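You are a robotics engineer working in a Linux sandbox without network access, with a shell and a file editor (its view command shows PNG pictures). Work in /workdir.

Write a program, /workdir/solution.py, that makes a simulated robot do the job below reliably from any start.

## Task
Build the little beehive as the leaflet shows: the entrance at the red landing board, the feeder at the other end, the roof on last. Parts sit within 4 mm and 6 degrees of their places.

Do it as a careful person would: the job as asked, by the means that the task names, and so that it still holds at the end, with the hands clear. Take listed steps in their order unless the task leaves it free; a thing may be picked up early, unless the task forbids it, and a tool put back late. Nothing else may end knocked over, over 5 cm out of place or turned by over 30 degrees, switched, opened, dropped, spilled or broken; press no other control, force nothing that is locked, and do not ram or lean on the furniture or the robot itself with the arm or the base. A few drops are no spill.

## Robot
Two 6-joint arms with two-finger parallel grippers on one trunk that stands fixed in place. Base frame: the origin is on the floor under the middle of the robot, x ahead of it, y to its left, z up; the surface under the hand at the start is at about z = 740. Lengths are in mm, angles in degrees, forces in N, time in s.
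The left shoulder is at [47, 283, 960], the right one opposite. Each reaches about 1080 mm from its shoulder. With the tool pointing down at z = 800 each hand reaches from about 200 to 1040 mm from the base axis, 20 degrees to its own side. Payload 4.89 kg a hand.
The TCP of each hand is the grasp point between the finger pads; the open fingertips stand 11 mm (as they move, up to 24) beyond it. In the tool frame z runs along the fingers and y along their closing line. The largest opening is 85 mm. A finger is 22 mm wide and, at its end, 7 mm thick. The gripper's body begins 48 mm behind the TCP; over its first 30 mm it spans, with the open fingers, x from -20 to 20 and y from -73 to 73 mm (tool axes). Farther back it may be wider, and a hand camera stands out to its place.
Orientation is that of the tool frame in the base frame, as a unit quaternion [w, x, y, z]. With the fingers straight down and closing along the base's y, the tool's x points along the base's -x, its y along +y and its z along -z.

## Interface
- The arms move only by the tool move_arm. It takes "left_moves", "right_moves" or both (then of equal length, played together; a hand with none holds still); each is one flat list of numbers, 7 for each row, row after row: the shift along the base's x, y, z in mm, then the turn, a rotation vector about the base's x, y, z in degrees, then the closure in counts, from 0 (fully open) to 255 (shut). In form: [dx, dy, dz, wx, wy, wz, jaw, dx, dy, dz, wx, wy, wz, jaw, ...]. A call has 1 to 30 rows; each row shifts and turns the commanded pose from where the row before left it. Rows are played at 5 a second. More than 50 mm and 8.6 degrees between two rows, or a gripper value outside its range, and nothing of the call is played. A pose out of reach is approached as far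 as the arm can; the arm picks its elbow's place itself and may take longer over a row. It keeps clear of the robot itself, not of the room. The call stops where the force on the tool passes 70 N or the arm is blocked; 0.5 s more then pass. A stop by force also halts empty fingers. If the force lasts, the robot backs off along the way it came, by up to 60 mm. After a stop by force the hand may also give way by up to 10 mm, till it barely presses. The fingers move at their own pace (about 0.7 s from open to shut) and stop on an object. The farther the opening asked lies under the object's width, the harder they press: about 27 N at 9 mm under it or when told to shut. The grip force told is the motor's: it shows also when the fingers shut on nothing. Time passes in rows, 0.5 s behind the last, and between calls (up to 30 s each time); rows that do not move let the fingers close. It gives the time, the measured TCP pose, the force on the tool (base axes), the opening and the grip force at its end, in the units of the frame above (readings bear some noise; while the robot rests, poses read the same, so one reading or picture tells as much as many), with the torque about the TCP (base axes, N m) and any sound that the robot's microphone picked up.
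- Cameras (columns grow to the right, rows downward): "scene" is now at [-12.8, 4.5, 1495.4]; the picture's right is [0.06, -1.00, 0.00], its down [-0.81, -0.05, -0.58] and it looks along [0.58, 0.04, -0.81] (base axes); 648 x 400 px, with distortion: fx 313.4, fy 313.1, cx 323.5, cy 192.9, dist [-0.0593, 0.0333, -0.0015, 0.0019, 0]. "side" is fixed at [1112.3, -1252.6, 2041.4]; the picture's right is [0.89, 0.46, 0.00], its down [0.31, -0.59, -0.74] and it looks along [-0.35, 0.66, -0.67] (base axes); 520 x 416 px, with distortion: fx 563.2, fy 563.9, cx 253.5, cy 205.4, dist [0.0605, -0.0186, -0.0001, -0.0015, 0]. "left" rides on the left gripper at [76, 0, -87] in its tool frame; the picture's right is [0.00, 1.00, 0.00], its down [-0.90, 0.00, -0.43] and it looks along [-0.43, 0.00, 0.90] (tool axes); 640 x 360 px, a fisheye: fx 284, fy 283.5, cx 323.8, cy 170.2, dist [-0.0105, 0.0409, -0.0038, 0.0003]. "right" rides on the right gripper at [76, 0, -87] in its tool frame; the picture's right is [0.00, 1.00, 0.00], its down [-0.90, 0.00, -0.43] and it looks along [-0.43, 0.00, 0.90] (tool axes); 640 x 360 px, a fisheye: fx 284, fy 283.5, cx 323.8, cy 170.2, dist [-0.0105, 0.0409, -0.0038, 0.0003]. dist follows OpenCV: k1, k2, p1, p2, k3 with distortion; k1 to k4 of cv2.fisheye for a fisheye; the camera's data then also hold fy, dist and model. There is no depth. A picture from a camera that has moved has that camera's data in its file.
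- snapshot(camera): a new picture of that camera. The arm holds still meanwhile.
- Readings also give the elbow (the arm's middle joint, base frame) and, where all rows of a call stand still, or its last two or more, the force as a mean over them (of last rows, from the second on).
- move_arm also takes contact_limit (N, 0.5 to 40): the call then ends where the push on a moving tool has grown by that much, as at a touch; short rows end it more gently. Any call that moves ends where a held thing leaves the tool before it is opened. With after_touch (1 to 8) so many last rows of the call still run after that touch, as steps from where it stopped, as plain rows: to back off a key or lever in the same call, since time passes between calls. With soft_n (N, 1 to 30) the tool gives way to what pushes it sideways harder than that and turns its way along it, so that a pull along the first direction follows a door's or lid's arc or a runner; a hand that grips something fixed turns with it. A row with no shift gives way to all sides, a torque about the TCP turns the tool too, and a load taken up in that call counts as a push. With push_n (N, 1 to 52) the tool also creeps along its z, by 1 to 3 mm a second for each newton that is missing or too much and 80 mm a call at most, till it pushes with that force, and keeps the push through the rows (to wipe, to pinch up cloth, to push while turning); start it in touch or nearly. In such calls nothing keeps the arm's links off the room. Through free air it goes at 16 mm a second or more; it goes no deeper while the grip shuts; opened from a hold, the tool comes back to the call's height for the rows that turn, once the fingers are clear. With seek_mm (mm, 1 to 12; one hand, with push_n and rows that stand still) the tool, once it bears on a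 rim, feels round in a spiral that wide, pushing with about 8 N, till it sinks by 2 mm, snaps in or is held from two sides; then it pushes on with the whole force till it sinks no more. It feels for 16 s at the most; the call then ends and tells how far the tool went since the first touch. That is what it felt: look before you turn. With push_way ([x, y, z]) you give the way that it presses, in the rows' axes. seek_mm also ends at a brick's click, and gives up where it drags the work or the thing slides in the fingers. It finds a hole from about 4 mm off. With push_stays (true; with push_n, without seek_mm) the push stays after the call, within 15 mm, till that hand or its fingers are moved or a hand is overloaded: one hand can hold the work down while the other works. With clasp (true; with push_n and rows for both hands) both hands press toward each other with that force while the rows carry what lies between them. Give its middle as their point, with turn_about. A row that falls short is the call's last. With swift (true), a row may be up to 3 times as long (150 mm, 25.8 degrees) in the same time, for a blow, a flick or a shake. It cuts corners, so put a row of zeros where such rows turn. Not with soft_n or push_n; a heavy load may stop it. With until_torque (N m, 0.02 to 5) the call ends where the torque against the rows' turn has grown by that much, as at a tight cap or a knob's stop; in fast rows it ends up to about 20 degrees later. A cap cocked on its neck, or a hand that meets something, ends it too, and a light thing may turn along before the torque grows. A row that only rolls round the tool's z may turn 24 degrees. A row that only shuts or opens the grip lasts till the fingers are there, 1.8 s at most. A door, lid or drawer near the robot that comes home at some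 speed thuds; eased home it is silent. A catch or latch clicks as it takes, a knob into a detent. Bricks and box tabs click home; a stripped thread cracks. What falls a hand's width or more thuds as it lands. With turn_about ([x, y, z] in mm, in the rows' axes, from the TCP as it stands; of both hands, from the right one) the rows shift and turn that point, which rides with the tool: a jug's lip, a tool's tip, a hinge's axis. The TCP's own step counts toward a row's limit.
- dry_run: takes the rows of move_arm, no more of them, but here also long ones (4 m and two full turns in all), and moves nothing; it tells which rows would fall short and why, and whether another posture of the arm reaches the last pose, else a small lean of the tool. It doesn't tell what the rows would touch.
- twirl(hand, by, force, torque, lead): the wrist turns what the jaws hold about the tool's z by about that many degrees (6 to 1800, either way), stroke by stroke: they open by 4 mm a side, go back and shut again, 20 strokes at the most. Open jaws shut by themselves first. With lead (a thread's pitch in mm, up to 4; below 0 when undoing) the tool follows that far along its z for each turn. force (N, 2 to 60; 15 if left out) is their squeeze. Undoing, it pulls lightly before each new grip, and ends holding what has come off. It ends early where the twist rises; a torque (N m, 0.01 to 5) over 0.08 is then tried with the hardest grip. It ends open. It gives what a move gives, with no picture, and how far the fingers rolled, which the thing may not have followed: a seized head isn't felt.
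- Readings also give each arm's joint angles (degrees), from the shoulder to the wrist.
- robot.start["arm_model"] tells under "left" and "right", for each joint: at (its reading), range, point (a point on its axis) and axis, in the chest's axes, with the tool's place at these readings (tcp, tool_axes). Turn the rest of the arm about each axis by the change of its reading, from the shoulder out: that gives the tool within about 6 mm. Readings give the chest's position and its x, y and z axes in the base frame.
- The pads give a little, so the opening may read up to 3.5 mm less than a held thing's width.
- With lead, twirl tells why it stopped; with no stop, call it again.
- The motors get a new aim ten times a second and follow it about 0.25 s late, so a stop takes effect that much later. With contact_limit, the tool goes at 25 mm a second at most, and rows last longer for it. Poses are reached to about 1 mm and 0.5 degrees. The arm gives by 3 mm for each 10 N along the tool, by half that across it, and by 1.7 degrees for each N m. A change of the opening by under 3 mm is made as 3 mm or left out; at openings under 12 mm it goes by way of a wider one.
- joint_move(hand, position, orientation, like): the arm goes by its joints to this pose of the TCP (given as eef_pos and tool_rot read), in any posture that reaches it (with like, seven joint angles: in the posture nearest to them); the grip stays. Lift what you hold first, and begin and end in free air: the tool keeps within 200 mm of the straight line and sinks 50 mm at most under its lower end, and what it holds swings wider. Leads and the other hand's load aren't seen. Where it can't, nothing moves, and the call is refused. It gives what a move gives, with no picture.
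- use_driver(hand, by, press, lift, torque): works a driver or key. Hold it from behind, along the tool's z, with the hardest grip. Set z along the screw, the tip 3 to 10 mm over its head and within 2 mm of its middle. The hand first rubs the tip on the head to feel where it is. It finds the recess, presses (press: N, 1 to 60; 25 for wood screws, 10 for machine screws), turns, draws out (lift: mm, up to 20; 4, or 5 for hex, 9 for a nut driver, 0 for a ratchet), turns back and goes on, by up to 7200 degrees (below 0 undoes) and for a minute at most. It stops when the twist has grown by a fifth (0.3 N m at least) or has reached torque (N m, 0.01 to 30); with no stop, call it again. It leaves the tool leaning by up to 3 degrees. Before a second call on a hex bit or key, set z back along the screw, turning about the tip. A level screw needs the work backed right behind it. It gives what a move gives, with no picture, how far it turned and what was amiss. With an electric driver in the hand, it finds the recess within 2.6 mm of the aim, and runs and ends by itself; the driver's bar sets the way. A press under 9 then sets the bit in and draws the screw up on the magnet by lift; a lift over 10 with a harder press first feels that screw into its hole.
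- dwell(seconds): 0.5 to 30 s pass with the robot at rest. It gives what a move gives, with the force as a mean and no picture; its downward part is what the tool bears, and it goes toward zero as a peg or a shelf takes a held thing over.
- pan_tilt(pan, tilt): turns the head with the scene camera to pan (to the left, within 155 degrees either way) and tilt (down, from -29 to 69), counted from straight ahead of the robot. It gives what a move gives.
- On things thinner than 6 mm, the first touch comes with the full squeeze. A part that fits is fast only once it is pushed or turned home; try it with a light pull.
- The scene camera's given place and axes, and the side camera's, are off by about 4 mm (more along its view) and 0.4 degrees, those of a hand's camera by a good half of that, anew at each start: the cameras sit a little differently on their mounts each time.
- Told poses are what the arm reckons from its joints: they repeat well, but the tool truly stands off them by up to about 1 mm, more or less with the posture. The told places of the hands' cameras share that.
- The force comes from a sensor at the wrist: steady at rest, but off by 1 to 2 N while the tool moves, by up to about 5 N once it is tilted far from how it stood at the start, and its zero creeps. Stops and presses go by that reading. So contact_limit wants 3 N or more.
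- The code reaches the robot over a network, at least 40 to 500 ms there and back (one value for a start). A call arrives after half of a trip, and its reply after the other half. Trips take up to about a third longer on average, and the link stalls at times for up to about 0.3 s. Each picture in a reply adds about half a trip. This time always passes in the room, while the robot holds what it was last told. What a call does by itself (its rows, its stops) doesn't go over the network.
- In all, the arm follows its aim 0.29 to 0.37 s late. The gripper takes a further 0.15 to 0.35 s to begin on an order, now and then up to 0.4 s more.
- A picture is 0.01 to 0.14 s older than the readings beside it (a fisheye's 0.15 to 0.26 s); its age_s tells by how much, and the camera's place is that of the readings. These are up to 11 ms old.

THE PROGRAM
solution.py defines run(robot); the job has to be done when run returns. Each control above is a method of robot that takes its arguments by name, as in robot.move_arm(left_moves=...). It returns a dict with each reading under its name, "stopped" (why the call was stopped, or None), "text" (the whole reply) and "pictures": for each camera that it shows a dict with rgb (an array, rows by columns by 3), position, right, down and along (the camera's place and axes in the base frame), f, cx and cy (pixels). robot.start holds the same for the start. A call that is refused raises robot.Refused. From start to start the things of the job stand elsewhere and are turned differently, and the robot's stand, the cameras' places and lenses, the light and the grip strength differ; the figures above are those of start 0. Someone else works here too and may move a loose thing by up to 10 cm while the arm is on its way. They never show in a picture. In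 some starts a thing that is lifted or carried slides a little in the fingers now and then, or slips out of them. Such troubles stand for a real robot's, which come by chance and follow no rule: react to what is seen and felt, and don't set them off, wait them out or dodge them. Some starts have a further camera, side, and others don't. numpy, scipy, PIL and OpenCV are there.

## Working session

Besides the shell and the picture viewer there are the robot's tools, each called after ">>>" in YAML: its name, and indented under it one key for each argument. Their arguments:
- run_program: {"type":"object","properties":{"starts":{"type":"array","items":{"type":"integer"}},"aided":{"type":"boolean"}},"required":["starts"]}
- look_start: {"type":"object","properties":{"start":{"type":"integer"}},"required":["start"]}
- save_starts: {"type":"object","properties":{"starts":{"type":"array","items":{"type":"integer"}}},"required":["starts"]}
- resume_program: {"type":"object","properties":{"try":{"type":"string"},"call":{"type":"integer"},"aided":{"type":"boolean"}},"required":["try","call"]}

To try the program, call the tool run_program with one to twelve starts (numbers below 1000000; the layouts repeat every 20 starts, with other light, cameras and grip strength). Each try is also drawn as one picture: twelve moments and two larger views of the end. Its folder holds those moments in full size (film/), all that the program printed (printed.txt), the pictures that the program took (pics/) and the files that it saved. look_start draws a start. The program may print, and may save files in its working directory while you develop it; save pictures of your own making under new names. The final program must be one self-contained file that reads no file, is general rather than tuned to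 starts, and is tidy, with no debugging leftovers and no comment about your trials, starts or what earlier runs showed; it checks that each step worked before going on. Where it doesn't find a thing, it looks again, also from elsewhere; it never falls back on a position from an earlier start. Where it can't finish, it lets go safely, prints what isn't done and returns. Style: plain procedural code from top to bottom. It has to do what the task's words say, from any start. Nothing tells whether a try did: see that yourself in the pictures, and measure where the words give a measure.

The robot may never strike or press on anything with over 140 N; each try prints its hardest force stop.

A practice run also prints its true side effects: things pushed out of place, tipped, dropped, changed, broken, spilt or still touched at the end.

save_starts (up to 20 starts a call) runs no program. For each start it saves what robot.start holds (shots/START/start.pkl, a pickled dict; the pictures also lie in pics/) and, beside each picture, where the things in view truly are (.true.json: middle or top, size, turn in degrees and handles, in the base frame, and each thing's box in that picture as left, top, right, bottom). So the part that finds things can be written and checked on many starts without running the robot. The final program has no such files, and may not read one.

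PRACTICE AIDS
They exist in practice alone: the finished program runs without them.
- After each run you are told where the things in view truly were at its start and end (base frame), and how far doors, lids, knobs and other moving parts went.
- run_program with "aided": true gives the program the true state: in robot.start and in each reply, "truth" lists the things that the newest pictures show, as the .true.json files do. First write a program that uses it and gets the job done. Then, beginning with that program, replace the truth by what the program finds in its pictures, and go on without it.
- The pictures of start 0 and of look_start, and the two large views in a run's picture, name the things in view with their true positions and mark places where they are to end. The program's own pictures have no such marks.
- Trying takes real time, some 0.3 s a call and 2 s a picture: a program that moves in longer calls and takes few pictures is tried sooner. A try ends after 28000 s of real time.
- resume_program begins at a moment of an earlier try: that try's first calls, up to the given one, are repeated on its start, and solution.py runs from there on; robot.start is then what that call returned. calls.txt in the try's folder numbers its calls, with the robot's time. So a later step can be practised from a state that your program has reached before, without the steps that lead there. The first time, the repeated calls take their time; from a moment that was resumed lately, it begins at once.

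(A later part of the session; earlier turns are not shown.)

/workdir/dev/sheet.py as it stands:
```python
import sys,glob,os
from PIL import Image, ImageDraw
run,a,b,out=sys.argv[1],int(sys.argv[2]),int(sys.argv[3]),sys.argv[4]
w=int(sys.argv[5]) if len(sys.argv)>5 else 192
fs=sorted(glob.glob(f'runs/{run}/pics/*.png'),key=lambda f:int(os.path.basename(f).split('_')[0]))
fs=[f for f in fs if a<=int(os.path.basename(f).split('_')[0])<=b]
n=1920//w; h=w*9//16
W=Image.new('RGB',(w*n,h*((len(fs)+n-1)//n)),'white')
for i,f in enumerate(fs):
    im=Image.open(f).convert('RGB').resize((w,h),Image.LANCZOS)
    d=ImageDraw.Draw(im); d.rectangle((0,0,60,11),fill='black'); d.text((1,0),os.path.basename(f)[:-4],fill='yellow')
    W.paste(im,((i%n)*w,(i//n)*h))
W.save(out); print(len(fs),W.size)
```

View /workdir/dev/m1.png

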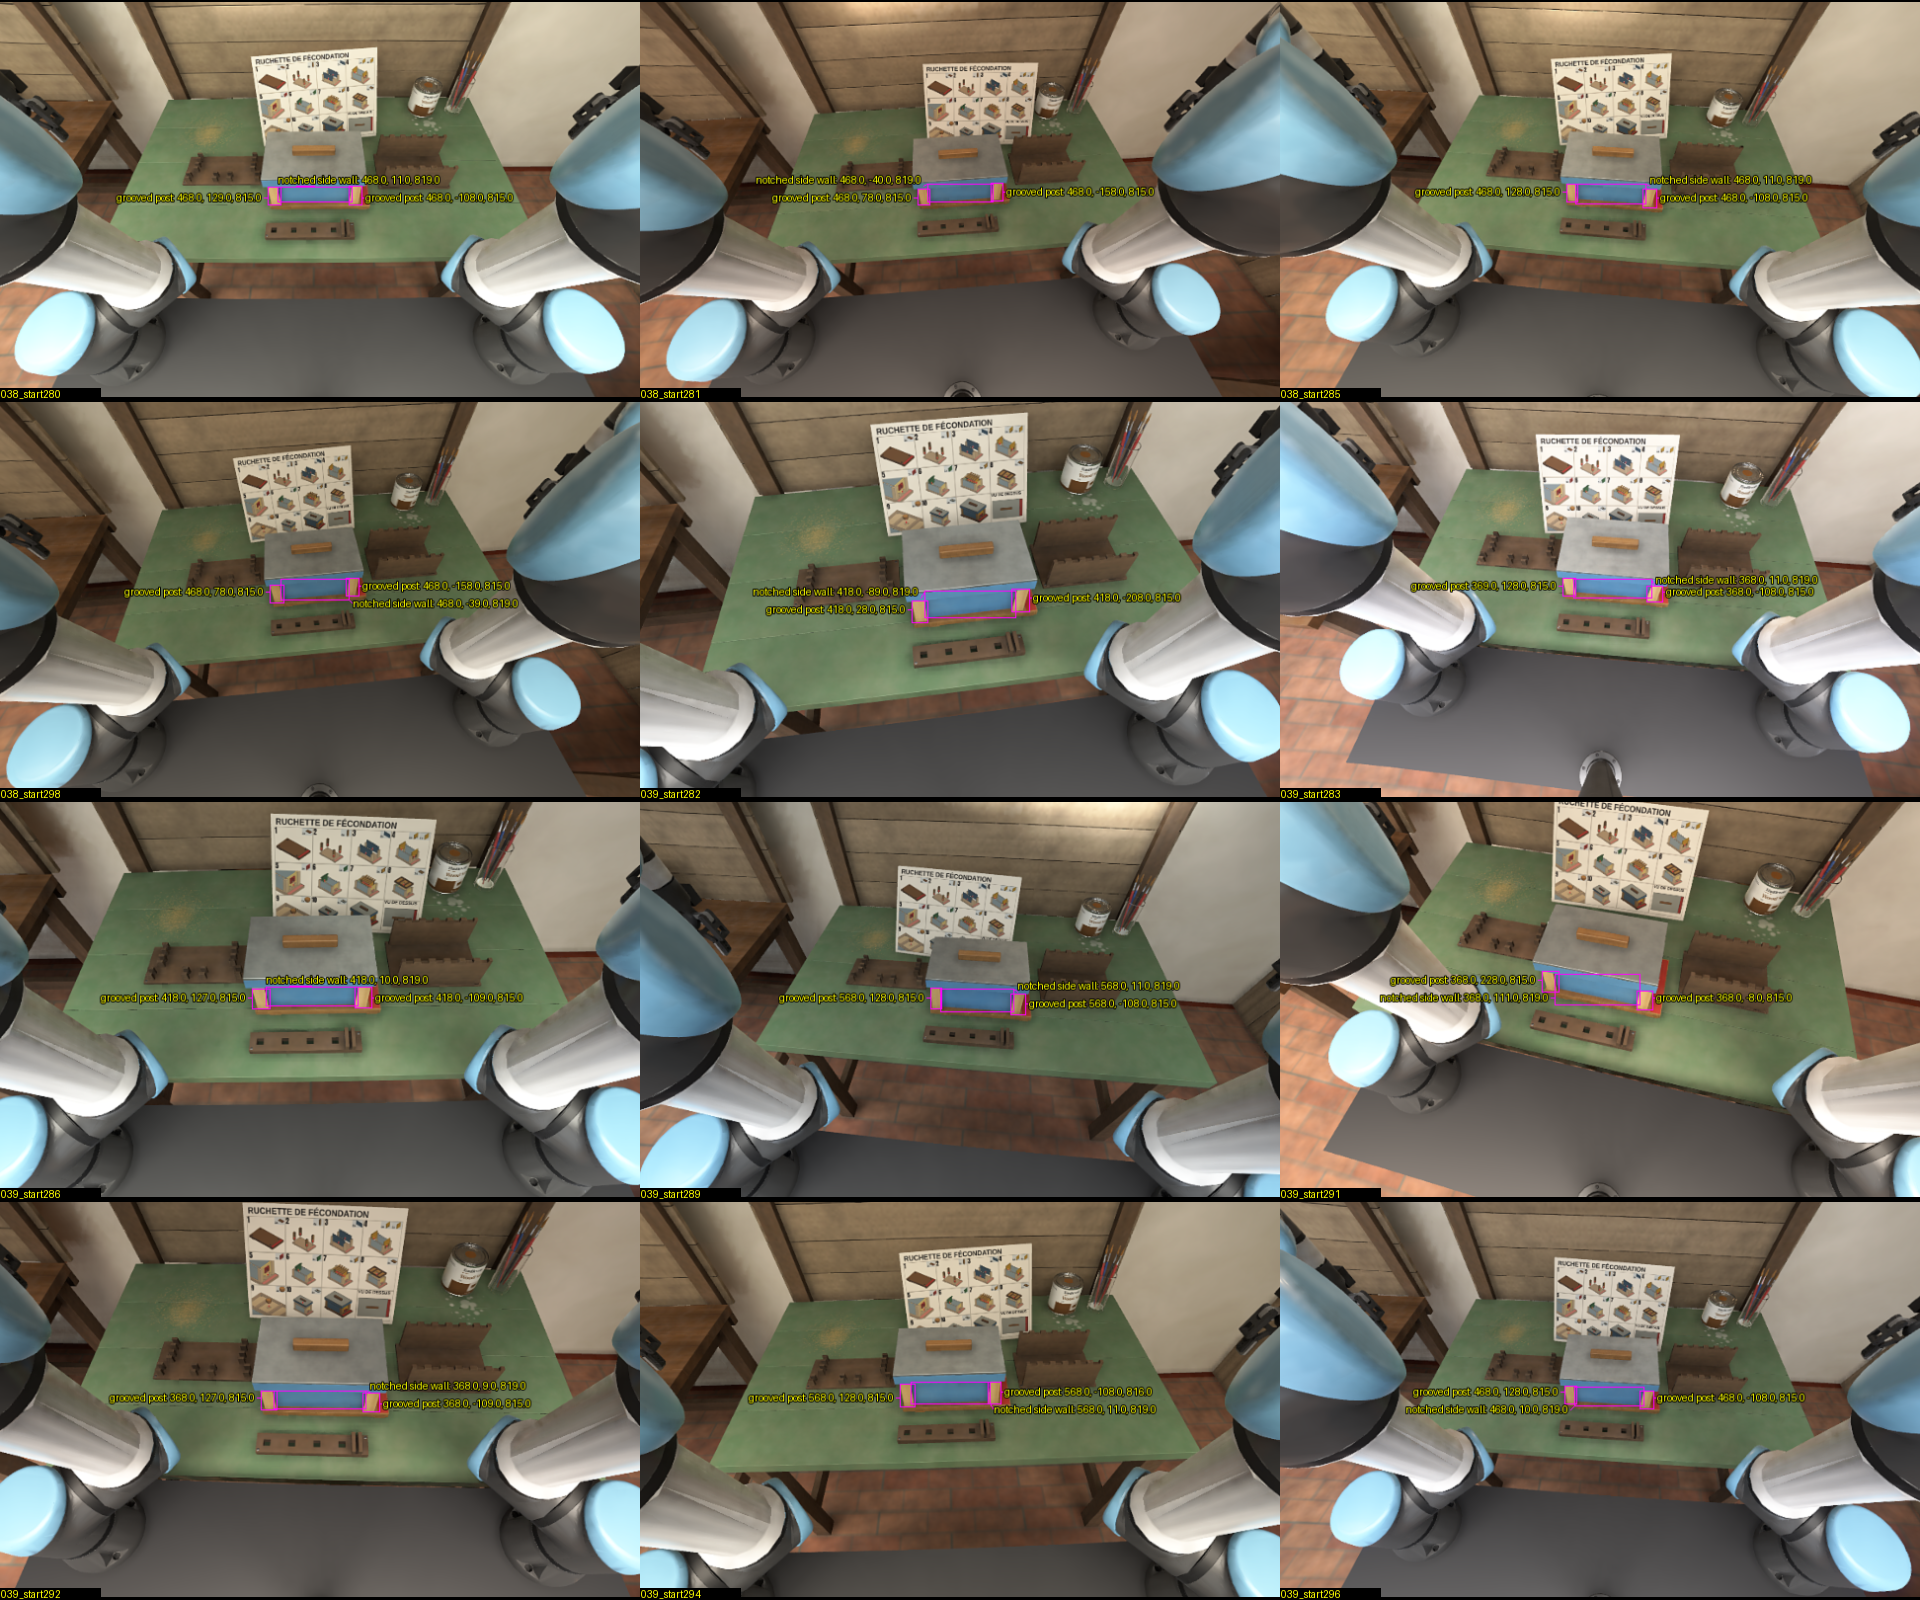

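View /workdir/dev/m2.png

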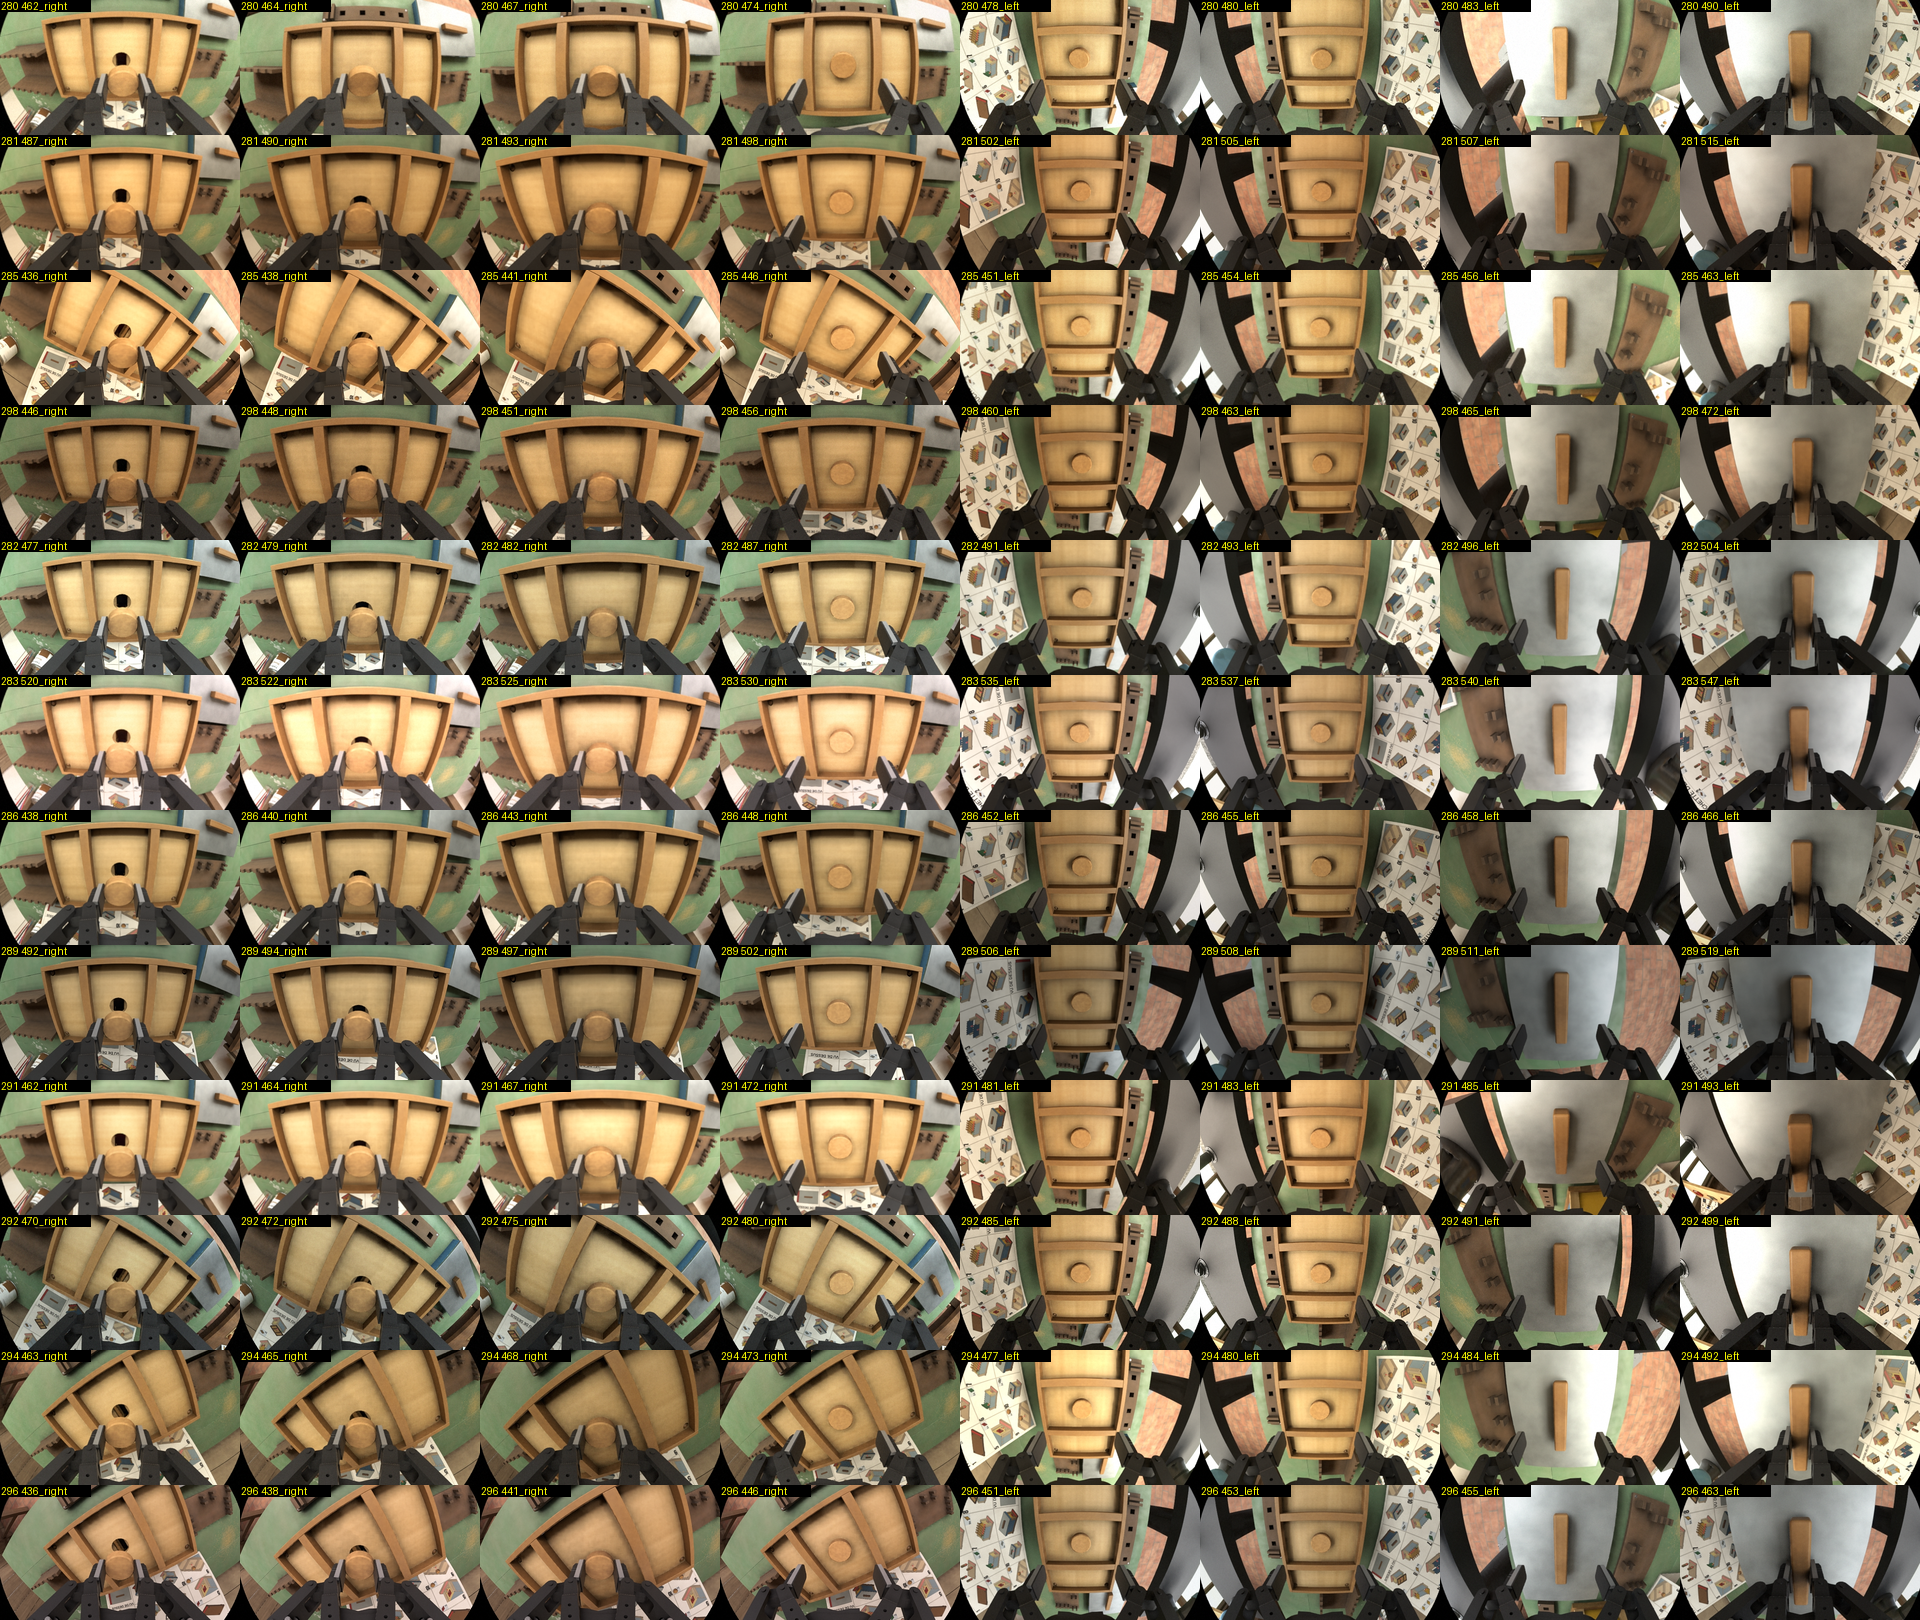

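```bash
cd /workdir && python3 dev/sheet.py 039_start283 0 9999 dev/s1.png 160; python3 dev/sheet.py 039_start289 0 9999 dev/s2.png 160; python3 dev/sheet.py 038_start281 0 9999 dev/s3.png 160; python3 dev/sheet.py 039_start282 0 9999 dev/s4.png 160; for r in runs/038_* runs/039_*; do echo $r $(cut -d' ' -f4- $r/calls.txt | sort | uniq -c | tr '\n' ' ' | tr -s ' '); done
```

```text
144 (1920, 1080)
133 (1920, 1080)
131 (1920, 990)
127 (1920, 990)
runs/038_start280 19 dry_run 316 move_arm 117 snapshot
runs/038_start281 20 dry_run 330 move_arm 127 snapshot
runs/038_start285 18 dry_run 296 move_arm 112 snapshot
runs/038_start298 18 dry_run 301 move_arm 116 snapshot
runs/039_start282 19 dry_run 323 move_arm 123 snapshot
runs/039_start283 22 dry_run 345 move_arm 140 snapshot
runs/039_start286 18 dry_run 297 move_arm 112 snapshot
runs/039_start289 19 dry_run 332 move_arm 129 snapshot
runs/039_start291 24 dry_run 313 move_arm 117 snapshot
runs/039_start292 21 dry_run 321 move_arm 119 snapshot
runs/039_start294 19 dry_run 316 move_arm 117 snapshot
runs/039_start296 18 dry_run 296 move_arm 112 snapshot
```

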